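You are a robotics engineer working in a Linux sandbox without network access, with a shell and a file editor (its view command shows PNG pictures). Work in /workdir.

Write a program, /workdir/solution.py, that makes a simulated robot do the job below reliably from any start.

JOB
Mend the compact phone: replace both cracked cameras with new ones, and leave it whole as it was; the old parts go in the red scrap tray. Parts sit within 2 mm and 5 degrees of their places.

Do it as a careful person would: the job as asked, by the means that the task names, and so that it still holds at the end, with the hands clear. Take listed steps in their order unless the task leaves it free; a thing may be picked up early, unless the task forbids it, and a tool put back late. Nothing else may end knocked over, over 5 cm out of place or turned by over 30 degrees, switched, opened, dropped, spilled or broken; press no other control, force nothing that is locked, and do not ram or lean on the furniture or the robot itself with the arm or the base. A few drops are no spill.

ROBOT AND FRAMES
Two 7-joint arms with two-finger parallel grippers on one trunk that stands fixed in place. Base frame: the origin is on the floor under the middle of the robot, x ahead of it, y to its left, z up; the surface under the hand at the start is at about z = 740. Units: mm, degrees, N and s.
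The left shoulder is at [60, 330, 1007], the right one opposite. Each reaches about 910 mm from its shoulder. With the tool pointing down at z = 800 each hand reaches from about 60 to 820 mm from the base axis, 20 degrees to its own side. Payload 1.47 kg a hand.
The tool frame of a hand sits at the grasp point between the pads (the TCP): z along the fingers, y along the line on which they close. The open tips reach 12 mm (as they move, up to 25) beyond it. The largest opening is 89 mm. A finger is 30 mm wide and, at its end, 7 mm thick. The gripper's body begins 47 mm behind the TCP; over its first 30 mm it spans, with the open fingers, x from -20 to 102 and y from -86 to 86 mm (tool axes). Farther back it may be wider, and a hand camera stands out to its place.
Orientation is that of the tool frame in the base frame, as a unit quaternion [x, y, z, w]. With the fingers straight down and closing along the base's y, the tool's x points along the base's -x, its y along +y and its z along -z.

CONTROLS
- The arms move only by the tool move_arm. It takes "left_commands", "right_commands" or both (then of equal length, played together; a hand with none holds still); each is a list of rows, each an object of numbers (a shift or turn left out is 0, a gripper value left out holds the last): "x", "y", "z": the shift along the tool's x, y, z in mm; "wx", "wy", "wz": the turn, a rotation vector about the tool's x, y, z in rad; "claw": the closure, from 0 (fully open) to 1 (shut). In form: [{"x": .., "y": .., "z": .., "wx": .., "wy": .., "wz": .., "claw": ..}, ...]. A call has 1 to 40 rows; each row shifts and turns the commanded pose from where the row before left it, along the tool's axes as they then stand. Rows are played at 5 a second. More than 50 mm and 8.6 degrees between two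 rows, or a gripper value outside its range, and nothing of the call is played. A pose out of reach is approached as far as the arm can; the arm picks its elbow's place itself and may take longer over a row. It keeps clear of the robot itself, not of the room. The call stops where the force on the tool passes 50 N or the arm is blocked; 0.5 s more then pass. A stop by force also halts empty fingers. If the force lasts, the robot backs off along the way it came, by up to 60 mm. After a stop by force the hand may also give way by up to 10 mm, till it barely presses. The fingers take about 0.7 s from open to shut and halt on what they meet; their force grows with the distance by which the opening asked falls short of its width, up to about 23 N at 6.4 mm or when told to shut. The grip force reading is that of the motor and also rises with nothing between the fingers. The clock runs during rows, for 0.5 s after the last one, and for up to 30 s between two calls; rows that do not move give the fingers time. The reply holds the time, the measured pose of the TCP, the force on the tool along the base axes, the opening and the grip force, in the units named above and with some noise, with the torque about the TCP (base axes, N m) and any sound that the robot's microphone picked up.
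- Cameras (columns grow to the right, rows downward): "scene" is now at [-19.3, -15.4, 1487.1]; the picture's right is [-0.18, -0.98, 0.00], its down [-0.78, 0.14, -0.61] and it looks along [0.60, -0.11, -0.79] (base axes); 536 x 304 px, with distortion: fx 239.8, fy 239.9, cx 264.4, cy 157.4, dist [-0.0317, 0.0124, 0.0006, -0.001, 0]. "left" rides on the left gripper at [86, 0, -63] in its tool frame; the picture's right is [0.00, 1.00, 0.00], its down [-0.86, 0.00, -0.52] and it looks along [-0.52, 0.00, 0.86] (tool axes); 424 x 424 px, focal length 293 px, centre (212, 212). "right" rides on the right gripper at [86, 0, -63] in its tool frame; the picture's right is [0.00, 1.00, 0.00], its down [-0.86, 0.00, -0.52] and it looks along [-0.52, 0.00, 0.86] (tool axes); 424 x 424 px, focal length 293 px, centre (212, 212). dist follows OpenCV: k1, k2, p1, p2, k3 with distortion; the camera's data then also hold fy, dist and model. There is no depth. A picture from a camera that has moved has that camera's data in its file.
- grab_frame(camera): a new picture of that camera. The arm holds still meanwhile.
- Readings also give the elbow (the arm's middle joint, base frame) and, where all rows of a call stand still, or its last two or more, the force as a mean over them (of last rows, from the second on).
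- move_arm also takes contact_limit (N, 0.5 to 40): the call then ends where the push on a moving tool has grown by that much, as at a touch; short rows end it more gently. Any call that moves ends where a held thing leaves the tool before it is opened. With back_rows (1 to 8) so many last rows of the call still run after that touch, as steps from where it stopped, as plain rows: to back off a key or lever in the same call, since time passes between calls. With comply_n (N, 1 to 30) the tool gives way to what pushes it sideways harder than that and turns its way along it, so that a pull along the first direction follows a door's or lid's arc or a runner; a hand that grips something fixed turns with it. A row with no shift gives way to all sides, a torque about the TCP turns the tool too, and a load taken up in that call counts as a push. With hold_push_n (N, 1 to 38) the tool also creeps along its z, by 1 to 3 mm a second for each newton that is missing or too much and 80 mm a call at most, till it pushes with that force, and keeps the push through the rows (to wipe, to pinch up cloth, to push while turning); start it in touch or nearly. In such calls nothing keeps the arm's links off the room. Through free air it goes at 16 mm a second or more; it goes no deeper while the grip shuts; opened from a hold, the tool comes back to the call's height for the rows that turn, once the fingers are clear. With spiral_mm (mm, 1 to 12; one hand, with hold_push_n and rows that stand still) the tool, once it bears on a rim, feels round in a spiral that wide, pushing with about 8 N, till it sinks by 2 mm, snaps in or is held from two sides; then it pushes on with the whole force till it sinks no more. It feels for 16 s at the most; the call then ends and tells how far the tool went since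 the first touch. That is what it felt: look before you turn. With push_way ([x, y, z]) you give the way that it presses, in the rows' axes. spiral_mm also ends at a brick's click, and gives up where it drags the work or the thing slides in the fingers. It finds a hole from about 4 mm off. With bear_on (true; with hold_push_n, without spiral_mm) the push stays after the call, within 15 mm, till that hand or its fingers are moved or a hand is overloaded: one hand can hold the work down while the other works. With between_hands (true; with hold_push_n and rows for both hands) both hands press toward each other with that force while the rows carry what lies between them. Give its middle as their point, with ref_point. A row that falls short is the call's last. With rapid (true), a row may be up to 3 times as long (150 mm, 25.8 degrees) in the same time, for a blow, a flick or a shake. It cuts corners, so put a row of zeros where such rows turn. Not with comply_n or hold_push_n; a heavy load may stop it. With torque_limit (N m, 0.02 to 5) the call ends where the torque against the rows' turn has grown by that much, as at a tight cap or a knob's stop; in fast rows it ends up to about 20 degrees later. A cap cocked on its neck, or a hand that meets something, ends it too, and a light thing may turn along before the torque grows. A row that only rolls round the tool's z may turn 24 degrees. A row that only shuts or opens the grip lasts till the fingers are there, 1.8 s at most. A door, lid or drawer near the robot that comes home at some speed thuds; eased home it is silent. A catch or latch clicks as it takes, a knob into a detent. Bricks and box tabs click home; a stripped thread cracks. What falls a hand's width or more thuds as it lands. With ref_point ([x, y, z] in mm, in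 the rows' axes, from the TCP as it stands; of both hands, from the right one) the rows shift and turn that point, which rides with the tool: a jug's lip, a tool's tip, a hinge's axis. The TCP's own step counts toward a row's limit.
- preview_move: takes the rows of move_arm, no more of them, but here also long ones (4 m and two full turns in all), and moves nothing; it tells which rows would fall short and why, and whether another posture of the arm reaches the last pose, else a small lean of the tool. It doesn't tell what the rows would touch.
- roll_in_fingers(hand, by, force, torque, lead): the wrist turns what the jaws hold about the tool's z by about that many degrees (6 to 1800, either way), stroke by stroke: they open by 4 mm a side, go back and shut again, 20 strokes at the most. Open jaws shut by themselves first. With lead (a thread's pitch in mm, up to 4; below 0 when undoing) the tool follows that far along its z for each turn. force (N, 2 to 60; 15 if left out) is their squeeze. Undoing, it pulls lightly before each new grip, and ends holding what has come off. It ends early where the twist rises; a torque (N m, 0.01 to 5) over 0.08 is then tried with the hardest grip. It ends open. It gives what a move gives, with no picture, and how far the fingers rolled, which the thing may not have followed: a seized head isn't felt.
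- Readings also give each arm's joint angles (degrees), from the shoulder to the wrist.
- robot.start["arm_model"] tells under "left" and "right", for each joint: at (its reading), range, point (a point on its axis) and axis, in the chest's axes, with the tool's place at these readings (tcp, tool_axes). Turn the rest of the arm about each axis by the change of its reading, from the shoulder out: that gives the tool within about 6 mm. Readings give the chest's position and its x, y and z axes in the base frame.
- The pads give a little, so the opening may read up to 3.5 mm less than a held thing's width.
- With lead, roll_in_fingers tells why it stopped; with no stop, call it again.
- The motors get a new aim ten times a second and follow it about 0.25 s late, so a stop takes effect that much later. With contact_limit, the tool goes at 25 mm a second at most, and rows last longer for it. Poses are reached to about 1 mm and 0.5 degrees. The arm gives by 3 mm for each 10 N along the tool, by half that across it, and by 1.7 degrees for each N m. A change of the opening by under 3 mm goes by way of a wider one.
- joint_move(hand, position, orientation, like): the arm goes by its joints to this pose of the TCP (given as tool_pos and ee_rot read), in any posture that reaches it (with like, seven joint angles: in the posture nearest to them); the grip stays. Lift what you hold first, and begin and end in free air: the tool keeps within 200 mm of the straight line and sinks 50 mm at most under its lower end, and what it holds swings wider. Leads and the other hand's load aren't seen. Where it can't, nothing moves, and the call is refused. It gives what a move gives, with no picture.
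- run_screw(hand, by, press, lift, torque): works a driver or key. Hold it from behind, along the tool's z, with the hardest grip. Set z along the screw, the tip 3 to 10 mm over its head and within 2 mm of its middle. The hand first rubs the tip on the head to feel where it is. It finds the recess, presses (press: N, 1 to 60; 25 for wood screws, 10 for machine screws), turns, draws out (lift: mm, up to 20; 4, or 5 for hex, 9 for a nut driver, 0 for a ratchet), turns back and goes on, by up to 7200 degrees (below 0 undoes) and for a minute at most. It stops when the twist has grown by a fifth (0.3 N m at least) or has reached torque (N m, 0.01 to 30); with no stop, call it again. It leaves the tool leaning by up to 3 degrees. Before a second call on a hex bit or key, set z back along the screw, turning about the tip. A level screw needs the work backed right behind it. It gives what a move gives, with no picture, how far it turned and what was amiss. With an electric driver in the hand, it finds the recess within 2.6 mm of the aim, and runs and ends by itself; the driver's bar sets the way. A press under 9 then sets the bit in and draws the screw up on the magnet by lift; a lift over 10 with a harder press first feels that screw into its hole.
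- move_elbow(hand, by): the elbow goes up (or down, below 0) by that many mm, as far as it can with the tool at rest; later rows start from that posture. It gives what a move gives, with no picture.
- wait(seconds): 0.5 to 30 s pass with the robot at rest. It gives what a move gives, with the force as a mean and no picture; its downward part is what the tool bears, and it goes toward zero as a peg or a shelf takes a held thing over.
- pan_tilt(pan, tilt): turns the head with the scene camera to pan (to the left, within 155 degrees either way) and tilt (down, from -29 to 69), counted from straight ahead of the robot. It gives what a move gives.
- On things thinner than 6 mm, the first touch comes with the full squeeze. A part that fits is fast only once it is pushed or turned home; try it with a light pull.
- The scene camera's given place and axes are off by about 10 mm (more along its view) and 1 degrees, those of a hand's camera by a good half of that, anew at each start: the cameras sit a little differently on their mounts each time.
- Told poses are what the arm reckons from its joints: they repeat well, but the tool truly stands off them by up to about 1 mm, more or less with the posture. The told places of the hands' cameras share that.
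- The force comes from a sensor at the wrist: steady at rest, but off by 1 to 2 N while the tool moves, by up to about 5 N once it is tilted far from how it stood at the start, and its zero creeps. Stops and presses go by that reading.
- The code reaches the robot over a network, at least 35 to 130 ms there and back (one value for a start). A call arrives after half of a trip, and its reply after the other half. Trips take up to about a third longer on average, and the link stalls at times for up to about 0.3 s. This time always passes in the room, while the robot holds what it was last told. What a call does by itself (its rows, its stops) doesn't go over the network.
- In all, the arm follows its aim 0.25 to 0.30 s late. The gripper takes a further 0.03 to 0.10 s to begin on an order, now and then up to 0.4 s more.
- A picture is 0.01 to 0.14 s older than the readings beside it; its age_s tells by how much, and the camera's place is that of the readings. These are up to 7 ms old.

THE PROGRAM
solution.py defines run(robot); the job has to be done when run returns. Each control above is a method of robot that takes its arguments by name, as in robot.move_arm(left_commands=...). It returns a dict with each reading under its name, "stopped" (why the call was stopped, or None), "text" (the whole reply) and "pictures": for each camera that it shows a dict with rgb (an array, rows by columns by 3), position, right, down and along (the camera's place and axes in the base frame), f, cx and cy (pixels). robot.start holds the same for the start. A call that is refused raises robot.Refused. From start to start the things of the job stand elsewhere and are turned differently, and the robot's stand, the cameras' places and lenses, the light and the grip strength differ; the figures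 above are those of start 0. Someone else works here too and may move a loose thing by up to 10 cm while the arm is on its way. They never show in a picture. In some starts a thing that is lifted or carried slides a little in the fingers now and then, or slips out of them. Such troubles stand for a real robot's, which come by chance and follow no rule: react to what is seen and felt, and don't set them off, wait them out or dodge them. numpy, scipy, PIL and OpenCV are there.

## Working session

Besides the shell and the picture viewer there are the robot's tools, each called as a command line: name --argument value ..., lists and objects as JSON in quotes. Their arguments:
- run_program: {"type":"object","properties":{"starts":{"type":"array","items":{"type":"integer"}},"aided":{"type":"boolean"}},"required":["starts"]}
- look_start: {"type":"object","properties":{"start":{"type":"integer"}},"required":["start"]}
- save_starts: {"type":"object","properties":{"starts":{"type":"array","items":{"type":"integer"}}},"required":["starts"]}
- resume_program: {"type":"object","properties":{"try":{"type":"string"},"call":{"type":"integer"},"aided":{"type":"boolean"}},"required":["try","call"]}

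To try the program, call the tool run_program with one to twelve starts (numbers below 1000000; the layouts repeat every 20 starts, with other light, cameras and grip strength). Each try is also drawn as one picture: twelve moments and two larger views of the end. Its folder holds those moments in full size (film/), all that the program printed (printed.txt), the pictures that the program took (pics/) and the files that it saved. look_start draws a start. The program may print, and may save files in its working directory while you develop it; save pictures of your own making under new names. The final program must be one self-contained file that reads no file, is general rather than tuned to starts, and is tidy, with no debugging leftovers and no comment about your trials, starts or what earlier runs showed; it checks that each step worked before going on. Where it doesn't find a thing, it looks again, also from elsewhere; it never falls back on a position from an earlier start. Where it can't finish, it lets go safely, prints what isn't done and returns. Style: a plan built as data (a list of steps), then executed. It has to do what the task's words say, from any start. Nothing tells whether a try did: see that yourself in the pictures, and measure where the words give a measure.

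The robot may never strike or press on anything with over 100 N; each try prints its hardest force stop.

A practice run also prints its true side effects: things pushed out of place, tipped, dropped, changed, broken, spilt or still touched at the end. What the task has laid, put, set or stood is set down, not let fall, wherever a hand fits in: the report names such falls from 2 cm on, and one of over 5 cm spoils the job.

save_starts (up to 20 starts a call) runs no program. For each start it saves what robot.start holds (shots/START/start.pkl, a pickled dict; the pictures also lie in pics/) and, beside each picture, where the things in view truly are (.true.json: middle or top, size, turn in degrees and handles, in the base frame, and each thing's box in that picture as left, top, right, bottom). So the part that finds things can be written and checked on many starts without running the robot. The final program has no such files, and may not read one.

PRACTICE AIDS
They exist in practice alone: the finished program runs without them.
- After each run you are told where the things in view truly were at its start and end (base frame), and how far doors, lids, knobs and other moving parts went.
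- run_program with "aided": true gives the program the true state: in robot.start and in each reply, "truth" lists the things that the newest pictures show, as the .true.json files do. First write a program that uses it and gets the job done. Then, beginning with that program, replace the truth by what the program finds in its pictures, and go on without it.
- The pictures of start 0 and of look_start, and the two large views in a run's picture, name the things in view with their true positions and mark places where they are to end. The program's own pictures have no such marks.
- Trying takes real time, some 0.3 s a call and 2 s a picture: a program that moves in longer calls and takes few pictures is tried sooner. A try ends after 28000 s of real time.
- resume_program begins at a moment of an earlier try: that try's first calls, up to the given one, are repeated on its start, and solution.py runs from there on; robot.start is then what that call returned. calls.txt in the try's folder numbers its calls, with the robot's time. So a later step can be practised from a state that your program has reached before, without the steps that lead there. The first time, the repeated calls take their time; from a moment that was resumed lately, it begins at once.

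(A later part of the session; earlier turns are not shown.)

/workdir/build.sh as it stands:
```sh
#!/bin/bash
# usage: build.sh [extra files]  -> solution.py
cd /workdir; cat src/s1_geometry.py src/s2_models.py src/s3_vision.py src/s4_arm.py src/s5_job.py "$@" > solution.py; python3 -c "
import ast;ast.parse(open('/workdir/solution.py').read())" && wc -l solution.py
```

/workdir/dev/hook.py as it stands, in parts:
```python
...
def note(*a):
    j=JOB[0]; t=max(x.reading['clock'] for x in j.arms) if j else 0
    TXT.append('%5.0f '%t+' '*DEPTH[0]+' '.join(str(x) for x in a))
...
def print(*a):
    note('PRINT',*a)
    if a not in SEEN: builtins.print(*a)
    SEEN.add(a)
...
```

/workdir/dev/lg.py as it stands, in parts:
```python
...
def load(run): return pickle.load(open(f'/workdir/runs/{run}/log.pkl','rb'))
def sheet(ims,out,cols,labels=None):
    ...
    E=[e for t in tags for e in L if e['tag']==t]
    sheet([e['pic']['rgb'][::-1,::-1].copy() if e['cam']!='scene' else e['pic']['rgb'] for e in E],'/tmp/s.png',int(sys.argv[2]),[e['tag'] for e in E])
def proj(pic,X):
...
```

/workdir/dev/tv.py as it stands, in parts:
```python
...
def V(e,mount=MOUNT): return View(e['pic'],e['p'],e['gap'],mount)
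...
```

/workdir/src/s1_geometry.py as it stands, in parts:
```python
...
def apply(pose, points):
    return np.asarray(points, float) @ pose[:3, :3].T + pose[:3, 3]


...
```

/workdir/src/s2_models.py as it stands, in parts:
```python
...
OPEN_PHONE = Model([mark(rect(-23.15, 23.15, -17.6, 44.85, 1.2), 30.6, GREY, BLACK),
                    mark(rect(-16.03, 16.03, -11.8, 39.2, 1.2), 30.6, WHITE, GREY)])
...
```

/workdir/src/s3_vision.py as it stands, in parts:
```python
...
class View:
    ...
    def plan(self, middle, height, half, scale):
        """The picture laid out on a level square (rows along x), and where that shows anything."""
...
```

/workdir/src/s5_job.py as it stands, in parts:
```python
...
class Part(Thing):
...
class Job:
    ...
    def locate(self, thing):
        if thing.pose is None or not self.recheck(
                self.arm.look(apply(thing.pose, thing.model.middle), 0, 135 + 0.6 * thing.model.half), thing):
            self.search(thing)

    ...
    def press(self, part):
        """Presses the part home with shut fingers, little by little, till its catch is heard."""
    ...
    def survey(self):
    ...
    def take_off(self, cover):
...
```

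```bash
cd /workdir && cp solution.py bak/sol_024.py; head -60 runs/024_start105/trace.txt | cut -c1-220; sed -n '/fit_in back/,$p' runs/024_start111/trace.txt | cut -c1-200
```

```text
    0 survey
    5  sightings -> phone v-1 [[0.94 T(682.6 -48.5 737.0 y0.2 t0.0)] [0.93 T(681.6 -49.3 738.1 y0.4 t0.0)]]
    5  sightings -> phone v-1 [[0.47 T(676.8 -52.6 742.2 y0.4 t0.0)] [0.47 T(676.8 -52.6 742.2 y0.3 t0.0)]]
    5  sightings -> spares board v-1 [[0.98 T(552.1 -233.3 741.5 y-10.1 t0.0)] [0.98 T(552.1 -233.3 741.5 y169.9 t0.0)]]
    5  sightings -> spares board v-1 [[0.67 T(972.2 146.9 744.3 y-178.1 t0.0)] [0.67 T(972.2 146.9 744.3 y1.9 t0.0)]]
    5  sightings -> scrap tray v-1 [[0.29 T(649.5 15.9 741.0 y131.3 t0.0)] [0.29 T(649.5 15.9 741.0 y-48.7 t0.0)]]
    5  sightings -> scrap tray v-1 [[0.82 T(735.6 181.7 736.8 y-0.4 t0.0)] [0.82 T(735.6 181.7 736.8 y179.6 t0.0)]]
    5  search phone
   17   sightings -> phone v0 [[0.92 T(679.2 -50.8 740.1 y-0.1 t0.0)] [0.41 T(679.3 -51.3 739.5 y179.8 t0.0)]]
   22   sightings -> phone v1 [[0.91 T(679.6 -50.4 739.4 y-0.1 t0.2)] [0.46 T(679.6 -50.6 739.3 y179.8 t0.1)]]
   22   confirm -> phone True 0.84 T(679.7 -50.3 739.8 y-0.1 t0.1)
   28  ~ right hand out of reach, approached as far as the arm can: row 5 (row 5: joint 1 at its end (1 is at the shoulder); short by 10.0 mm and 0.0 F [-0.3, -0.1, 0.0] z 975.2
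   28 search new camera
   31  sightings -> new camera v6 [[0.84 T(576.5 -239.0 748.4 y-10.1 t0.0)] [0.84 T(576.5 -239.0 748.5 y-9.8 t0.0)]]
   37  sightings -> new camera v7 [[0.85 T(575.9 -238.8 748.7 y-9.4 t0.0)] [0.85 T(575.9 -238.7 748.8 y-9.1 t0.0)]]
   37  confirm -> new camera True 0.86 T(576.0 -237.2 751.0 y-9.7 t0.0)
   37 search new camera
   41  sightings -> new camera v9 [[0.80 T(525.5 -232.1 745.3 y-10.2 t0.0)] [0.80 T(525.7 -231.3 746.7 y-11.0 t0.0)]]
   47  sightings -> new camera v10 [[0.83 T(526.6 -230.4 748.3 y-9.5 t0.0)] [0.82 T(526.6 -230.4 748.2 y-9.3 t0.0)]]
   47  confirm -> new camera True 0.84 T(526.8 -228.7 751.1 y-9.4 t0.0)
   47 take_off back cover
   51  recheck -> back cover v12 True 0.94 T(679.8 -50.3 765.3 y0.0 t0.2) seat [ 0.  -0.1 -0.2] y-0.0 mis 0.13
   51  grasp back cover
   53   recheck -> back cover v13 True 0.87 T(679.8 -50.2 765.6 y-0.0 t0.1) seat [ 0.  -0.1  0.1] y-0.0 mis 0.13
   58   feel_down -> -0.28 xy [-0.6  0.3] F [0.1, 0.1, 0.2] gap 71.6
   60   set_gap -> 60.0 F [-0.3, -0.1, 0.1]
   61   ~ heard: pop F [-0.4, 0.1, -0.2] z 794.2
   62  lay_down [right]
   69   feel_down -> -0.83 xy [0.1 0.5] F [-0.5, -0.2, 0.2] gap 60.0
   71   set_gap -> 72.4 F [-0.6, 0.0, 0.2]
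   74  recheck -> back cover v14 True 0.91 T(575.9 -49.9 739.3 y0.1 t0.0)
   74 take_off antenna cover
   76  recheck -> antenna cover v15 True 0.89 T(679.9 -90.7 766.5 y0.1 t0.1) seat [ 0.   0.5 -0.2] y0.0 mis 0.47
   76  grasp antenna cover
   78   recheck -> antenna cover v16 True 0.80 T(679.8 -91.4 766.6 y0.1 t0.1) seat [-0.1 -0.2 -0.1] y0.1 mis 0.30
   82   feel_down -> -0.60 xy [-0.2 -0.2] F [-0.4, 0.0, 0.4] gap 54.0
   84   set_gap -> 46.0 F [-0.2, -0.4, 2.7]
   86   ~ heard: pop F [-0.3, 0.0, -0.1] z 796.9
   86  lay_down [right]
   94   feel_down -> -0.11 xy [ 0.3 -0.2] F [0.1, 0.4, 0.8] gap 46.0
   95   set_gap -> 57.6 F [-0.2, -0.1, 0.2]
   98  recheck -> antenna cover v17 True 0.92 T(582.4 58.0 739.4 y0.2 t0.0)
   98 scrap cracked camera
   99  ~ right hand out of reach, approached as far as the arm can: row 1 (row 1: joint 1 at its end (1 is at the shoulder); short by 32.0 mm and 6.0 F [-0.8, 0.3, -0.4] z 819.4
   99  recheck -> scrap tray v18 False 0.48 T(735.6 181.7 739.5 y-0.4 t0.0)
   99  search scrap tray
  100   ~ right hand out of reach, approached as far as the arm can: row 1 (row 1: joint 1 at its end (1 is at the shoulder); short by 32.0 mm and 5.0 F [-0.4, 0.2, 0.1] z 823.0
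  100   sightings -> scrap tray v19 [[0.35 T(542.5 88.5 738.7 y-179.6 t0.0)] [0.35 T(542.5 88.5 738.7 y0.4 t0.0)]]
  102   ~ right hand out of reach, approached as far as the arm can: row 1 (row 1: joint 1 at its end (1 is at the shoulder); short by 32.0 mm and 4.0 F [-0.7, 0.4, -0.1] z 826.9
  102   sightings -> scrap tray v20 [[0.24 T(624.1 91.5 739.6 y-80.6 t0.0)] [0.24 T(624.1 91.5 739.6 y99.4 t0.0)]]
  103   ~ right hand out of reach, approached as far as the arm can: row 1 (row 1: joint 1 at its end (1 is at the shoulder); short by 20.0 mm and 6.0 F [-0.1, 0.2, 0.2] z 829.3
  103   sightings -> scrap tray v21 [[0.36 T(626.8 95.5 740.8 y90.0 t0.0)] [0.36 T(626.8 95.5 740.8 y-90.0 t0.0)]]
  105   ~ right hand out of reach, approached as far as the arm can: row 2 (row 2: joint 1 at its end (1 is at the shoulder); short by 6.0 mm and 7.0  F [0.0, 0.4, 0.0] z 834.5
  105   sightings -> scrap tray v22 [[0.38 T(633.1 89.6 740.0 y-179.4 t0.0)] [0.38 T(633.1 89.6 740.0 y0.6 t0.0)]]
  107   sightings -> scrap tray v23 [[0.18 T(728.3 148.8 739.3 y-30.0 t0.0)] [0.18 T(728.3 148.8 739.3 y150.0 t0.0)]]
  110   sightings -> scrap tray v24 [[0.22 T(783.2 -415.7 738.5 y-37.1 t0.0)] [0.22 T(783.2 -415.7 738.5 y142.9 t0.0)]]
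  112   ~ right hand out of reach, approached as far as the arm can: row 6 (row 6: joint 1 at its end (1 is at the shoulder); short by 34.0 mm and 2.0 F [-0.6, 0.3, 0.5] z 1000.9
  112   sightings -> scrap tray v25 [[0.65 T(732.2 166.6 734.9 y0.2 t0.0)] [0.65 T(732.2 166.6 734.9 y-179.8 t0.0)]]
  114   ~ right hand out of reach, approached as far as the arm can: row 1 (row 1: joint 1 at its end (1 is at the shoulder); short by 26.0 mm and 1.0 F [-0.5, 0.7, 0.0] z 993.5
  115   ~ right hand out of reach, approached as far as the arm can: row 1 (row 1: joint 1 at its end (1 is at the shoulder); short by 20.0 mm and 5.0 F [-0.7, 0.4, 0.9] z 986.6
  244 fit_in back cover
  246  recheck -> back cover v43 True 0.94 T(528.7 -62.2 739.6 y-0.1 t0.0)
  246  grasp back cover
  247   recheck -> back cover v44 True 0.95 T(528.4 -62.1 739.6 y-0.1 t0.1)
  253   feel_down -> -0.21 xy [0.3 0.5] F [0.0, -0.4, 0.2] gap 74.8
  255   set_gap -> 0.0 F [-0.3, -0.7, 3.7]
  255 PRINT fit the back cover: the fingers missed the back cover
  256 fit_in back cover
  257  recheck -> back cover v45 False 0.01 T(528.4 -62.1 739.6 y-0.1 t0.1)
  257  search back cover
  259   sightings -> back cover v46 [[0.31 T(480.0 -342.3 745.3 y89.8 t0.0)] [0.29 T(478.2 -348.9 742.0 y89.7 t0.0)]]
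  263   sightings -> back cover v47 [[0.31 T(440.1 -310.7 744.5 y179.9 t0.0)] [0.30 T(478.7 -346.3 746.0 y89.7 t0.0)]]
  270   sightings -> back cover v48 [[0.66 T(491.0 29.8 743.8 y-9.3 t0.0)] [0.48 T(494.7 28.1 739.8 y-11.8 t0.0)]]
  277   sightings -> back cover v49 [[0.61 T(491.2 30.3 742.3 y-9.4 t0.0)] [0.28 T(491.7 29.7 741.3 y170.5 t0.0)]]
  277   confirm -> back cover True 0.93 T(492.6 28.6 739.9 y-9.6 t0.0)
  277  grasp back cover
  280   recheck -> back cover v51 True 0.93 T(492.4 28.7 739.9 y-9.6 t0.0)
  286   feel_down -> -0.40 xy [-0.4 -0.4] F [0.5, -0.4, -0.1] gap 74.8
  287   set_gap -> 60.1 F [0.4, -0.3, -0.1]
  290  insert back cover
  294   measure_held -> [0.89] 0.89 held [-0.01, 0.12, 0.53] rot [-0.   0.2 -0.1] phone T(630.3 -50.5 740.0 y-0.0 t0.1)
  298   feel_down -> 1.38 xy [0.2 0.2] F [0.1, -0.4, 0.5] gap 60.1
  299   set_gap -> 72.0 F [0.2, -0.5, 0.3]
  302  recheck -> back cover v53 True 0.95 T(630.5 -50.5 766.7 y-0.0 t0.0) seat [ 0.3 -0.   0.8] y-0.0 mis 0.30
  302  press back cover
  310   ~ heard: snap F [0.0, -0.6, 2.9] z 798.0
  314  recheck -> back cover v54 True 0.94 T(630.4 -50.0 766.0 y-0.1 t0.0) seat [0.1 0.5 0. ] y-0.1 mis 0.54
  317 PRINT The phone is mended.
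```

View /workdir/runs/024_start105/film.png

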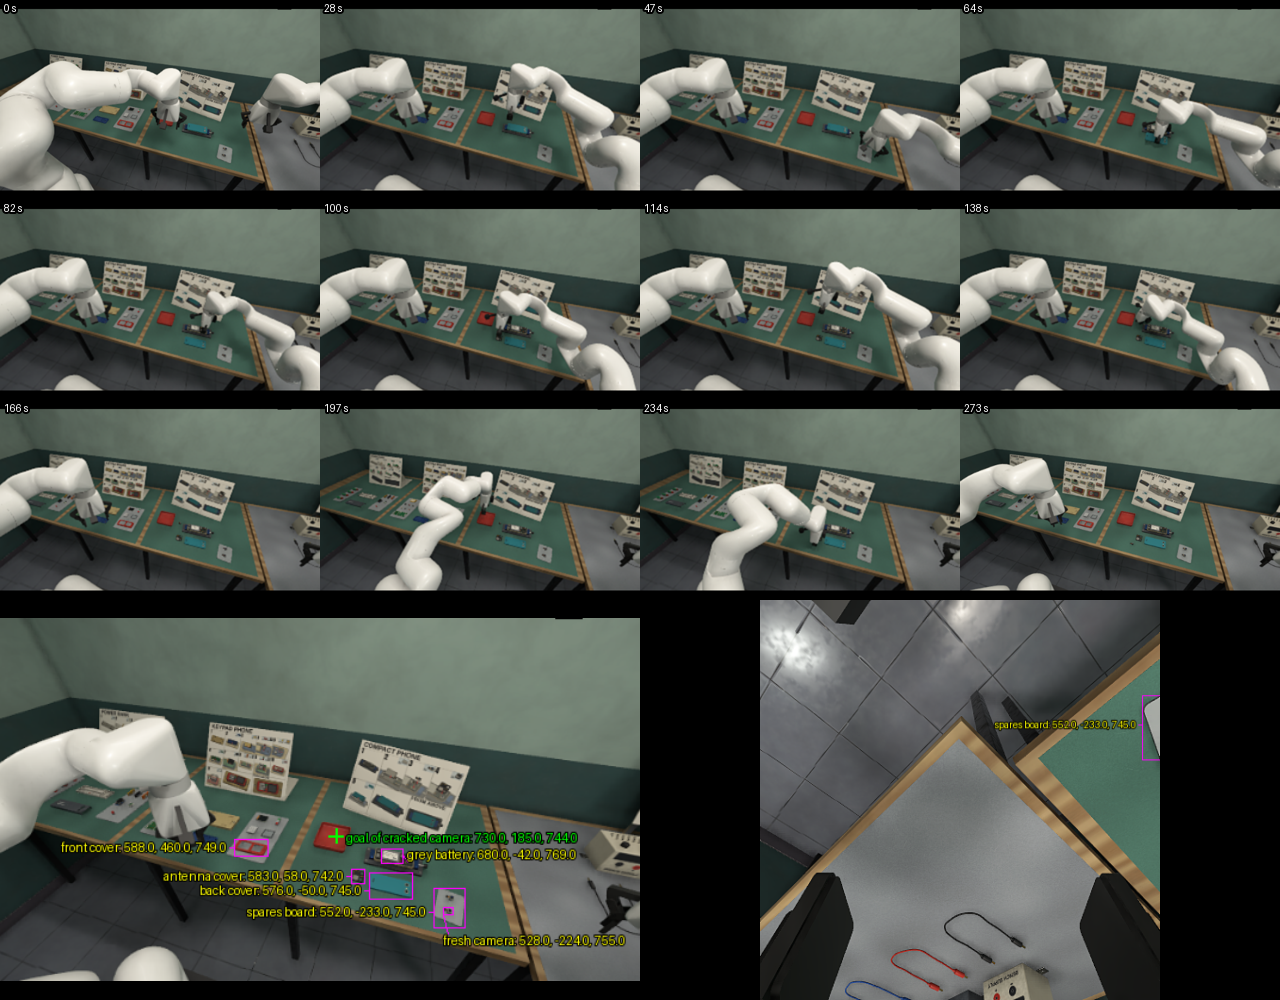

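```bash
cd /workdir && sed -n '60,200p' runs/024_start105/trace.txt | grep -v 'out of reach' | cut -c1-170; python3 - <<'EOF'
import pickle,glob
for f in sorted(glob.glob('shots/*/start.pkl'),key=lambda f:int(f.split('/')[1])):
    s=pickle.load(open(f,'rb')); print(f.split('/')[1],s['right_joint angles'],s['right_elbow'],'|',s['left_joint angles'],s['left_elbow'])
print([j['range'] for j in s['arm_model']['right']['joints']] if 'joints' in s['arm_model']['right'] else s['arm_model']['right'])
EOF
```

```text
  115   sightings -> scrap tray v26 [[0.96 T(732.2 184.7 734.9 y0.0 t0.0)] [0.96 T(732.2 184.7 734.9 y-180.0 t0.0)]]
  115   confirm -> scrap tray True 0.81 T(731.3 185.1 739.5 y0.2 t0.0)
  118  recheck -> cracked camera v28 True 0.73 T(666.7 -102.5 765.3 y0.7 t0.1) seat [-0.1  0.4 -0. ] y0.7 mis 0.55
  118  grasp cracked camera
  119   recheck -> cracked camera v29 True 0.70 T(666.7 -102.9 765.4 y0.1 t0.1) seat [-0.1 -0.   0.1] y0.1 mis 0.08
  123   feel_down -> -0.49 xy [-0.2 -0.4] F [0.0, 0.3, -0.1] gap 14.4
  125   set_gap -> 8.8 F [-0.1, -0.2, 2.2]
  126   ~ heard: pop F [-0.5, 0.2, -0.3] z 800.1
  129  recheck -> scrap tray v30 True 0.62 T(731.1 185.6 739.5 y0.1 t0.0)
  155  feel_down -> 2.46 xy [ 13.  -85.9] F [-0.2, 1.1, 0.8] gap 8.8
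  156  set_gap -> 21.6 F [-0.1, 1.0, 0.7]
  159  recheck -> cracked camera v31 True 0.75 T(714.8 74.1 743.2 y-55.9 t0.0)
  159 PRINT scrap the first cracked camera: the cracked camera is not in the tray
  159 scrap cracked camera
  160  recheck -> scrap tray v32 True 0.82 T(729.2 186.5 739.3 y0.0 t0.0)
  161  recheck -> cracked camera v33 True 0.76 T(714.6 74.1 743.2 y-55.4 t0.0)
  166  grasp cracked camera
  173   recheck -> cracked camera v34 True 0.63 T(715.8 73.2 743.1 y-56.1 t0.0)
  177   feel_down -> 5.28 xy [0.  0.4] F [0.4, 0.4, -0.1] gap 27.6
  177 PRINT scrap the first cracked camera: the fingers do not get down to the cracked camera
  178 set_gap -> 31.6 F [0.5, 0.8, 0.6]
  180 scrap cracked camera
  182  recheck -> scrap tray v35 True 0.82 T(729.8 184.3 739.7 y-0.3 t0.0)
  184  recheck -> cracked camera v36 True 0.65 T(714.6 73.5 743.1 y-56.5 t0.0)
  184  grasp cracked camera
  188   recheck -> cracked camera v37 True 0.62 T(715.9 73.4 743.0 y-56.3 t0.0)
  192   feel_down -> 4.07 xy [0.1 0.2] F [0.3, 0.2, -0.3] gap 28.4
  192 PRINT scrap the first cracked camera: the fingers do not get down to the cracked camera
  193 set_gap -> 32.0 F [0.9, 0.5, 1.1]
  195 scrap cracked camera
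  197  recheck -> scrap tray v38 True 0.82 T(729.8 184.6 740.0 y-0.3 t0.0)
  199  recheck -> cracked camera v39 True 0.64 T(715.0 73.9 743.0 y-54.8 t0.0)
  199  grasp cracked camera
  203   recheck -> cracked camera v40 True 0.64 T(715.8 73.4 742.9 y-55.9 t0.0)
  207   feel_down -> 6.45 xy [ 0.1 -0.2] F [0.1, 0.3, 0.7] gap 27.6
  207 PRINT scrap the first cracked camera: the fingers do not get down to the cracked camera
  208 set_gap -> 31.2 F [0.5, 1.1, 0.4]
  210 scrap cracked camera
  212  recheck -> scrap tray v41 True 0.81 T(729.5 184.3 739.6 y-0.3 t0.0)
  214  recheck -> cracked camera v42 True 0.63 T(714.8 73.5 742.9 y-54.3 t0.0)
  214  grasp cracked camera
  218   recheck -> cracked camera v43 True 0.61 T(716.0 73.3 742.9 y-55.3 t0.0)
  223   feel_down -> -0.36 xy [0.3 0. ] F [0.0, 0.0, 0.1] gap 28.4
  225   set_gap -> 13.2 F [-0.1, 0.0, 0.1]
  226   ~ gap 13.2 -> 12.8 at [716.   73.2 775.1]
  228  lay_down [right left]
  234   feel_down -> 3.14 xy [0.3 0.2] F [-0.1, -0.2, 0.0] gap 12.8
  236   set_gap -> 24.8 F [0.2, -0.1, 0.0]
  244  grasp cracked camera
  248   recheck -> cracked camera v44 True 0.77 T(523.5 72.4 739.5 y-0.2 t0.0)
  254   feel_down -> -0.61 xy [-0.3  0. ] F [-0.3, 0.3, 0.1] gap 27.6
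  256   set_gap -> 13.2 F [-0.5, 0.3, -0.1]
  258   ~ gap 13.2 -> 12.8 at [523.5  72.6 805.2]
  259  recheck -> scrap tray v45 False 0.00 T(729.5 184.3 739.6 y-0.3 t0.0)
  259 PRINT scrap the first cracked camera: the tray has been moved
  259 lay_down [right]
  266  feel_down -> 1.08 xy [ 0.2 -0.4] F [-0.6, 0.2, 0.7] gap 12.8
  267  set_gap -> 25.2 F [-0.7, 0.3, 0.5]
  273 PRINT Not done: scrap the first cracked camera; scrap the second cracked camera; fit the first new camera; fit the second new camera; fit the antenna cover; fit the
0 [73.0, -46.4, -39.1, 122.6, -27.4, 95.8, -139.2] [38.0, -516.0, 1239.0] | [49.5, -15.1, -10.8, 115.8, -2.8, 79.1, -140.5] [50.0, 357.1, 1303.1]
1 [69.1, -28.9, -55.5, 122.6, -24.3, 76.2, -156.5] [59.0, -453.9, 1278.1] | [4.7, 8.7, 23.8, 99.0, -3.7, 73.0, -150.7] [150.0, 300.9, 1288.9]
2 [73.5, -44.3, -41.3, 125.7, -27.4, 90.5, -139.0] [43.0, -508.9, 1243.8] | [60.9, -22.3, -21.9, 116.8, -8.2, 84.1, -138.7] [44.8, 397.0, 1297.1]
3 [85.8, -22.1, -50.7, 113.7, -17.1, 81.0, -140.0] [95.1, -412.0, 1291.1] | [39.2, -14.3, -14.2, 124.6, -3.7, 69.4, -153.3] [50.0, 355.0, 1303.1]
4 [76.6, -10.7, -62.8, 116.5, -10.2, 68.8, -162.1] [97.9, -370.9, 1299.0] | [38.3, -15.5, -1.3, 116.8, -0.5, 78.7, -143.1] [38.9, 348.1, 1303.1]
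5 [78.2, -35.7, -43.9, 119.4, -23.9, 88.2, -139.2] [67.0, -475.0, 1267.2] | [39.4, -14.3, -14.1, 122.6, -3.6, 71.3, -153.1] [50.1, 354.1, 1304.0]
6 [79.6, -31.9, -44.5, 115.2, -21.9, 88.9, -139.7] [74.0, -457.9, 1275.0] | [39.8, -9.5, -12.7, 123.5, -2.3, 65.7, -151.8] [69.0, 336.9, 1303.9]
7 [82.3, -43.8, -47.1, 116.7, -30.6, 95.5, -138.8] [74.1, -511.2, 1243.0] | [24.9, 6.6, 13.4, 105.0, -1.7, 68.5, -141.1] [130.8, 283.1, 1291.9]
8 [76.9, -38.1, -45.5, 126.7, -26.3, 82.9, -138.2] [62.2, -486.0, 1260.1] | [59.0, -10.0, -28.6, 112.3, -4.9, 76.5, -148.1] [79.1, 348.0, 1303.8]
9 [76.3, -39.2, -43.2, 122.9, -25.7, 88.1, -138.8] [58.0, -490.1, 1258.0] | [43.9, -17.5, -7.3, 118.3, -2.2, 79.2, -142.5] [37.0, 361.9, 1302.0]
10 [80.8, -30.1, -45.7, 115.3, -21.2, 87.1, -139.5] [79.1, -449.9, 1278.8] | [61.2, -23.8, -22.5, 119.7, -9.1, 82.5, -138.5] [42.1, 404.0, 1295.0]
11 [74.4, -43.5, -40.4, 121.7, -26.6, 93.6, -139.2] [45.9, -505.0, 1247.0] | [50.4, -16.3, -12.1, 118.4, -3.5, 77.7, -140.5] [47.0, 362.2, 1303.1]
12 [75.7, -40.4, -42.4, 122.6, -25.9, 89.6, -139.0] [55.0, -494.1, 1255.1] | [28.6, 0.0, 4.6, 112.9, 0.0, 67.2, -146.9] [104.0, 300.9, 1300.1]
13 [76.4, -39.2, -42.2, 120.2, -25.1, 90.8, -139.1] [58.0, -489.0, 1258.8] | [39.9, -9.8, -12.7, 122.3, -2.3, 67.3, -151.6] [68.0, 339.1, 1304.0]
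14 [74.5, -43.0, -40.3, 120.9, -26.3, 94.0, -139.2] [47.0, -504.1, 1249.0] | [35.2, -8.3, 5.3, 106.3, 0.8, 81.9, -139.7] [64.9, 320.9, 1304.1]
15 [-58.1, -28.6, 40.4, 129.5, 18.9, 73.9, 153.3] [33.1, -222.9, 1283.0] | [28.7, -4.0, 2.2, 109.0, 0.2, 75.0, -149.1] [87.0, 313.0, 1302.9]
16 [80.2, -33.2, -47.7, 124.0, -24.3, 80.6, -138.1] [75.8, -466.1, 1271.1] | [40.5, -6.8, -11.7, 120.6, -1.4, 66.0, -150.6] [78.8, 327.0, 1304.0]
17 [-96.2, -29.0, 82.4, 112.4, 30.0, 74.1, 156.1] [126.0, -200.0, 1267.2] | [40.2, -8.5, -12.3, 121.5, -2.0, 66.8, -151.2] [72.9, 333.9, 1303.9]
18 [78.6, -35.0, -45.8, 123.0, -24.4, 83.6, -138.6] [69.2, -473.1, 1268.1] | [61.3, -24.4, -22.6, 118.8, -9.4, 84.3, -138.7] [41.0, 407.1, 1294.0]
19 [57.2, -40.5, -31.7, 124.2, -19.9, 91.7, -148.5] [-1.9, -476.2, 1259.0] | [32.6, -9.2, 7.2, 113.1, 1.2, 76.0, -140.5] [60.1, 322.2, 1305.0]
{'at': [57.23, -40.49, -31.66, 124.2, -19.93, 91.71, -148.47], 'range': [[-175.0, 175.0], [-116.0, 118.0], [-175.0, 175.0], [-3.0, 181.0], [-175.0, 175.0], [-95.0, 178.0], [-175.0, 175.0]], 'point': [[60.0, -330.0, 0.0], [60.0, -330.0, 0.0], [-43.0, -490.0, 222.8], [-1.4, -476.3, 251.9], [302.5, -321.2, 334.8], [302.5, -321.2, 334.8], [367.3, -281.5, 237.8]], 'axis': [[0.0, 0.0, 1.0], [-0.8408, 0.5413, 0.0], [-0.3515, -0.5459, 0.7606], [-0.4996, 0.7964, 0.3408], [0.8524, 0.522, 0.0296], [-0.5223, 0.8528, 0.0], [-0.0003, -0.0002, -1.0]], 'slides': [False, False, False, False, False, False, False], 'tcp': [367.2, -281.5, 88.0], 'tool_axes': [[-1.0, 0.0008, 0.0003], [0.0008, 1.0, -0.0002], [-0.0003, -0.0002, -1.0]]}
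```

save_starts --starts '[105,102,106,125,145]'

```text
shots/105: start.pkl, pics/000_scene.true.json, pics/000_right.true.json, pics/000_left.true.json
shots/102: start.pkl, pics/000_scene.true.json, pics/000_right.true.json, pics/000_left.true.json
shots/106: start.pkl, pics/000_scene.true.json, pics/000_right.true.json, pics/000_left.true.json
shots/125: start.pkl, pics/000_scene.true.json, pics/000_right.true.json, pics/000_left.true.json
shots/145: start.pkl, pics/000_scene.true.json, pics/000_right.true.json, pics/000_left.true.json
```

```bash
cd /workdir && tail -4 runs/023_start23/calls.txt; cat > dev/x3.py <<'EOF'

def _run(robot):
    builtins.print(robot.start['text'][-300:])
    robot.move_arm(right_commands=[{'z':-30,'claw':0}]*3)
    a=robot.grab_frame(camera='left'); b=robot.grab_frame(camera='right')
    b['pictures']['left']=a['pictures']['left']; robot.start=b
    job=Job(robot); job.survey(); arm=job.arm
    job.take_off(job.back)
    bat=Part('battery',OPEN_PHONE,None,(0,13,30.6),button=(0,0,0))
    for p in (bat,job.antenna):
        job.sounds.clear(); job.press(p); note('PRINT pressed',p.name,job.sounds)
    job.take_off(job.antenna)
    for p in job.cracked:
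        job.locate(p); job.sounds.clear(); job.press(p); note('PRINT pressed',p.name,job.sounds)
EOF
./build.sh dev/hook.py dev/x3.py
```

```text
156 185.1 s move_arm
157 186.9 s move_arm
158 188.3 s move_arm
159 189.5 s move_arm
1145 solution.py
```

resume_program --try "023_start23" --call 159 --aided true

```text
start 23: the program ran to its end; ended at 192 s after 3 calls; force stops 0; side effects: none; picture: runs/026_start23/film.png
truly, at the start (base frame, mm): fresh camera middle [527.0, -85.0, 755.0], turned -84.0 degrees; fresh camera middle [577.0, -80.0, 755.0], turned -84.0 degrees; back cover middle [680.0, 50.0, 771.0], turned -90.0 degrees; mend scrap top [730.0, 285.0, 744.0], turned -90.0 degrees; spares board middle [553.0, -87.0, 745.0], turned -84.0 degrees
truly, at the end (base frame, mm): fresh camera middle [527.0, -85.0, 755.0], turned -84.0 degrees; fresh camera middle [577.0, -80.0, 755.0], turned -84.0 degrees; back cover middle [680.0, 50.0, 772.0], turned -89.0 degrees; cracked camera middle [667.0, 3.0, 772.0], turned -91.0 degrees; cracked camera middle [693.0, 2.0, 772.0], turned -88.0 degrees; mend scrap top [730.0, 285.0, 744.0], turned -90.0 degrees; spares board middle [553.0, -87.0, 745.0], turned -84.0 degrees; red scrap tray middle [730.0, 285.0, 750.0], turned -90.0 degrees; compact phone leaflet middle [980.0, -50.0, 873.0], turned -100.0 degrees; front cover middle [588.0, 560.0, 749.0], turned -90.0 degrees
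ut the tool's z of: [250.0, -110.0]
chest position: [-0.1, 0.3, 1007.0]
chest axes: [[1.0, 0.0, 0.0], [0.0, 1.0, -0.0001], [0.0, 0.0001, 1.0]]
head pan, tilt: [8.7, 48.5]
heard: pop, pop, pop, pop
stopped in row 1 (right hand): the held thing left the tool; the commanded pose is now the measured one
Traceback (most recent call last):
  File "solution.py", line 1127, in run
    try: _run(robot)
         ~~~~^^^^^^^
  File "solution.py", line 1138, in _run
    job=Job(robot); job.survey(); arm=job.arm
  File "solution.py", line 1122, in init
    def init(self,robot): _init(self,robot); JOB[0]=self
                          ~~~~~^^^^^^^^^^^^
  File "solution.py", line 667, in __init__
    self.right, self.left = self.arms = [Arm(robot, side, self.sounds) for side in ('right', 'left')]
                                         ~~~^^^^^^^^^^^^^^^^^^^^^^^^^^
  File "solution.py", line 475, in __init__
    self.aim = self.stance(self.tool)
                           ^^^^^^^^^
  File "solution.py", line 484, in tool
    return frame(self.reading[f'{self.side}_tool_pos'],
                 ~~~~~~~~~~~~^^^^^^^^^^^^^^^^^^^^^^^^^
KeyError: 'right_tool_pos'

cpu 1 clock     0  pics 0
```

```bash
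cd /workdir && grep -v sightings runs/025_start23/trace.txt | cut -c1-170
```

```text
grep: runs/025_start23/trace.txt: No such file or directory
```

```bash
cd /workdir && python3 - <<'EOF'
s=open('dev/x3.py').read()
s=s.replace("    robot.move_arm(right_commands=[{'z':-30,'claw':0}]*3)","    r=robot.move_arm(right_commands=[{'z':-30,'claw':0}]*3)").replace("robot.start=b","robot.start={**r,'pictures':b['pictures']}")
open('dev/x3.py','w').write(s)
EOF
./build.sh dev/hook.py dev/x3.py
```

```text
1145 solution.py
```

resume_program --try "023_start23" --call 159 --aided true

```text
start 23: the program ran to its end; ended at 312 s after 84 calls; force stops 0; side effects: none; picture: runs/027_start23/film.png
truly, at the start (base frame, mm): fresh camera middle [527.0, -85.0, 755.0], turned -84.0 degrees; fresh camera middle [577.0, -80.0, 755.0], turned -84.0 degrees; back cover middle [680.0, 50.0, 771.0], turned -90.0 degrees; mend scrap top [730.0, 285.0, 744.0], turned -90.0 degrees; spares board middle [553.0, -87.0, 745.0], turned -84.0 degrees
truly, at the end (base frame, mm): grey battery middle [679.0, 58.0, 770.0], turned -95.0 degrees; fresh camera middle [527.0, -85.0, 755.0], turned -84.0 degrees; antenna cover middle [680.0, 9.0, 771.0], turned -89.0 degrees; back cover middle [643.0, 53.0, 762.0], turned -94.0 degrees; mend scrap top [730.0, 285.0, 744.0], turned -90.0 degrees; red scrap tray middle [730.0, 285.0, 750.0], turned -90.0 degrees; spares board middle [553.0, -87.0, 745.0], turned -84.0 degrees; front cover middle [588.0, 560.0, 749.0], turned -90.0 degrees; screen window middle [670.0, 528.0, 752.0], turned -90.0 degrees; call keypad middle [745.0, 518.0, 754.0], turned -90.0 degrees
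ut the tool's z of: [250.0, -110.0]
chest position: [-0.1, 0.3, 1007.0]
chest axes: [[1.0, 0.0, 0.0], [0.0, 1.0, -0.0001], [0.0, 0.0001, 1.0]]
head pan, tilt: [8.7, 48.5]
heard: pop, pop, pop, pop
stopped in row 1 (right hand): the held thing left the tool; the commanded pose is now the measured one
Traceback (most recent call last):
  File "solution.py", line 1127, in run
    try: _run(robot)
         ~~~~^^^^^^^
  File "solution.py", line 1139, in _run
    job.take_off(job.back)
    ~~~~~~~~~~~~^^^^^^^^^^
  File "solution.py", line 1074, in g
    try: r=f(self,*a,**k)
           ~^^^^^^^^^^^^^
  File "solution.py", line 973, in take_off
    self.locate(cover)
    ~~~~~~~~~~~^^^^^^^
  File "solution.py", line 782, in locate
    self.search(thing)
    ~~~~~~~~~~~^^^^^^^
  File "solution.py", line 1074, in g
    try: r=f(self,*a,**k)
           ~^^^^^^^^^^^^^
  File "solution.py", line 762, in search
    raise Setback(f'the {thing.name} was not found')
<run_path>.Setback: the back cover was not found

cpu 63 clock   312  pics 33
```

```bash
cd /workdir && d=$(ls -d runs/*_start23 | tail -1); echo $d; grep -v sightings $d/trace.txt | cut -c1-170
```

```text
runs/027_start23
  191 survey
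  194  search phone
  202      * fresh camera (527.0, -85.0, 755.0) -84.0 0
  202      * fresh camera (577.0, -80.0, 755.0) -84.0 0
  202      * back cover (680.0, 50.0, 772.0) -89.0 0
  202      * cracked camera (667.0, 3.0, 772.0) -91.0 0
  202      * cracked camera (693.0, 2.0, 772.0) -88.0 0
  202      * spares board (553.0, -87.0, 745.0) -84.0 0
  202      * red scrap tray (730.0, 285.0, 750.0) -90.0 0
  202      * front cover (588.0, 560.0, 749.0) -90.0 0
  204   ~ right hand out of reach, approached as far as the arm can: row 1 (row 1: joint 4 at its end (1 is at the shoulder); short by 19.0 mm and 1.0 F [0.1, 0.0, -0.2] 
  205   ~ right hand out of reach, approached as far as the arm can: row 1 (row 1: joint 4 at its end (1 is at the shoulder); short by 13.0 mm and 4.0 F [0.5, -0.4, 0.3] 
  205   confirm -> phone True 0.86 T(679.8 47.4 740.9 y0.7 t0.0)
  206  ~ right hand out of reach, approached as far as the arm can: row 1 (row 1: joint 4 at its end (1 is at the shoulder); short by 13.0 mm and 3.0 F [0.3, -0.3, 0.0] z
  208  ~ right hand out of reach, approached as far as the arm can: row 1 (row 1: joint 4 at its end (1 is at the shoulder); short by 20.0 mm and 1.0 F [0.3, -0.4, -0.3] 
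  209  ~ right hand out of reach, approached as far as the arm can: row 1 (row 1: joint 4 at its end (1 is at the shoulder); short by 22.0 mm and 2.0 F [0.4, -0.4, -0.2] 
  209 take_off back cover
  210  ~ right hand out of reach, approached as far as the arm can: row 1 (row 1: joint 4 at its end (1 is at the shoulder); short by 22.0 mm and 1.0 F [0.1, -0.1, -0.4] 
  210  recheck -> back cover v6 True 0.96 T(680.0 49.3 767.2 y0.6 t0.1) seat [-0.1 -0.   0.2] y0.0 mis 0.12
  210  grasp back cover
  213   recheck -> back cover v7 True 0.88 T(680.3 49.5 766.8 y0.5 t0.1) seat [ 0.2  0.1 -0.2] y-0.0 mis 0.29
  217   feel_down -> 0.33 xy [ 0.4 -0.3] F [0.7, -0.3, 0.0] gap 72.0
  219   set_gap -> 60.0 F [0.4, -0.5, -0.1]
  221  lay_down [right]
  222   ~ right hand out of reach, approached as far as the arm can: row 1 (row 1: joint 4 at its end (1 is at the shoulder); short by 10.0 mm and 0.0 F [0.5, -0.1, -0.5]
  223   ~ right hand out of reach, approached as far as the arm can: row 2 (row 2: joint 4 at its end (1 is at the shoulder); short by 4.0 mm and 0.0  F [0.4, -0.5, -0.2]
  225   ~ right hand out of reach, approached as far as the arm can: row 5 (row 5: joint 4 at its end (1 is at the shoulder); short by 3.0 mm and 0.0  F [0.1, -0.4, -0.3]
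  226   ~ right hand out of reach, approached as far as the arm can: row 5 (row 5: joint 4 at its end (1 is at the shoulder); short by 3.0 mm and 0.0  F [0.3, -0.6, -0.4]
  228   ~ right hand out of reach, approached as far as the arm can: row 5 (row 5: joint 4 at its end (1 is at the shoulder); short by 3.0 mm and 0.0  F [0.2, -0.3, -0.3]
  228   feel_down -> 36.77 xy [85.   1.3] F [0.2, -0.3, -0.3] gap 60.0
  229   set_gap -> 72.4 F [0.2, -0.3, 0.0]
  232  ~ right hand out of reach, approached as far as the arm can: row 1 (row 1: joint 4 at its end (1 is at the shoulder); short by 10.0 mm and 1.0 F [0.2, -0.3, 0.0] z
  232     * antenna cover (680.0, 9.0, 771.0) -89.0 0
  232     * back cover (643.0, 53.0, 762.0) -94.0 38
  232     * cracked camera (693.0, 2.0, 772.0) -86.0 0
  232  recheck -> back cover v8 False 0.06 T(660.5 54.3 741.0 y0.0 t0.0)
  232  search back cover
  233   ~ right hand out of reach, approached as far as the arm can: row 1 (row 1: joint 4 at its end (1 is at the shoulder); short by 24.0 mm and 3.0 F [0.4, -0.3, -0.2]
  241   ~ right hand out of reach, approached as far as the arm can: row 2 (row 2: joint 4 at its end (1 is at the shoulder); short by 11.0 mm and 7.0 F [0.2, -0.4, 0.2] 
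  245   ~ right hand out of reach, approached as far as the arm can: row 3 (row 3: joint 4 at its end (1 is at the shoulder); short by 7.0 mm and 7.0  F [0.4, -0.3, 0.1] 
  253   ~ right hand out of reach, approached as far as the arm can: row 1 (row 1: joint 4 at its end (1 is at the shoulder); short by 20.0 mm and 1.0 F [0.7, -0.9, -0.5]
  257   ~ right hand out of reach, approached as far as the arm can: row 1 (row 1: joint 4 at its end (1 is at the shoulder); short by 12.0 mm and 2.0 F [0.8, -0.1, -0.1]
  260   ~ right hand out of reach, approached as far as the arm can: row 1 (row 1: joint 4 at its end (1 is at the shoulder); short by 31.0 mm and 1.0 F [0.6, -0.2, 0.0] 
  262   ~ right hand out of reach, approached as far as the arm can: row 1 (row 1: joint 4 at its end (1 is at the shoulder); short by 19.0 mm and 2.0 F [0.6, 0.1, -0.1] 
  265   ~ right hand out of reach, approached as far as the arm can: row 1 (row 1: joint 4 at its end (1 is at the shoulder); short by 24.0 mm and 2.0 F [0.8, -0.5, 0.3] 
  268   ~ right hand out of reach, approached as far as the arm can: row 1 (row 1: joint 4 at its end (1 is at the shoulder); short by 36.0 mm and 2.0 F [0.6, -0.4, 0.1] 
  271   ~ right hand out of reach, approached as far as the arm can: row 1 (row 1: joint 4 at its end (1 is at the shoulder); short by 25.0 mm and 1.0 F [0.5, -0.2, 0.0] 
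  274   ~ right hand out of reach, approached as far as the arm can: row 1 (row 1: joint 4 at its end (1 is at the shoulder); short by 36.0 mm and 1.0 F [0.8, -0.2, 0.1] 
  276   ~ right hand out of reach, approached as far as the arm can: row 1 (row 1: joint 4 at its end (1 is at the shoulder); short by 19.0 mm and 2.0 F [0.6, -0.3, 0.0] 
  279   ~ right hand out of reach, approached as far as the arm can: row 2 (row 2: joint 4 at its end (1 is at the shoulder); short by 6.0 mm and 4.0  F [0.6, -0.2, 0.1] 
  283   ~ right hand out of reach, approached as far as the arm can: row 1 (row 1: joint 4 at its end (1 is at the shoulder); short by 9.0 mm and 4.0  F [0.3, 0.1, -0.1] 
  287   ~ right hand out of reach, approached as far as the arm can: row 3 (row 3: joint 4 at its end (1 is at the shoulder); short by 3.0 mm and 4.0  F [0.6, -0.2, -0.1]
  290   ~ right hand out of reach, approached as far as the arm can: row 1 (row 1: joint 4 at its end (1 is at the shoulder); short by 19.0 mm and 5.0 F [0.8, -0.2, 0.4] 
  294   ~ right hand out of reach, approached as far as the arm can: row 6 (row 6: joint 4 at its end (1 is at the shoulder); short by 3.0 mm and 4.0  F [0.7, -0.1, -0.1]
  296   ~ right hand out of reach, approached as far as the arm can: row 1 (row 1: joint 4 at its end (1 is at the shoulder); short by 13.0 mm and 6.0 F [0.5, -0.1, 0.2] 
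  300   ~ right hand out of reach, approached as far as the arm can: row 1 (row 1: joint 4 at its end (1 is at the shoulder); short by 26.0 mm and 6.0 F [0.7, -0.1, -0.1]
  305   ~ right hand out of reach, approached as far as the arm can: row 6 (row 6: joint 4 at its end (1 is at the shoulder); short by 5.0 mm and 4.0  F [0.3, -0.2, 0.0] 
  309   ~ right hand out of reach, approached as far as the arm can: row 1 (row 1: joint 4 at its end (1 is at the shoulder); short by 37.0 mm and 4.0 F [0.3, -0.3, 0.0] 
  312   ~ right hand out of reach, approached as far as the arm can: row 2 (row 2: joint 4 at its end (1 is at the shoulder); short by 16.0 mm and 7.0 F [0.5, -0.1, -0.3]
  312 PRINT Traceback (most recent call last):
  File "solution.py", line 1127, in run
    try: _run(robot)
         ~~~~^^^^^^^
  File "solution.py", line 1139, in _run
    job.take_off(job.back)
    ~~~~~~~~~~~~^^^^^^^^^^
  File "solution.py", line 1074, in g
    try: r=f(self,*a,**k)
           ~^^^^^^^^^^^^^
  File "solution.py", line 973, in take_off
    self.locate(cover)
    ~~~~~~~~~~~^^^^^^^
  File "solution.py", line 782, in locate
    self.search(thing)
    ~~~~~~~~~~~^^^^^^^
  File "solution.py", line 1074, in g
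    try: r=f(self,*a,**k)
           ~^^^^^^^^^^^^^
  File "solution.py", line 762, in search
    raise Setback(f'the {thing.name} was not found')
<run_path>.Setback: the back cover was not found
```

```bash
cd /workdir/dev && python3 - <<'EOF'
from tv import *
import lg
L=load('024_start100'); ims=[]
for n in (19,21,32,42):
    e=L[n]; v=V(e,e['mount']); P=e['things']['phone0']
    im,sh=v.plan(apply(P,[0,-5,0]),P[2,3]+30.6,62,4.0); im=np.clip(255*(im/255)**(1/1.4),0,255).astype(np.uint8)
    im=np.ascontiguousarray(im)
    for y in range(-60,60,10): cv2.putText(im,str(y),(int((y+5+62)*4)-6,20),0,.33,(255,255,0),1); im[22:30,int((y+5+62)*4)]=(255,255,0)
    for x in range(-40,41,10): cv2.putText(im,str(x),(0,int((x+62)*4)+3),0,.33,(255,255,0),1); im[int((x+62)*4),22:30]=(255,255,0)
    ims.append(im[60:-60] if 0 else im)
sheet(ims,'/tmp/s.png',2)
EOF
```

```text
(no output)
```

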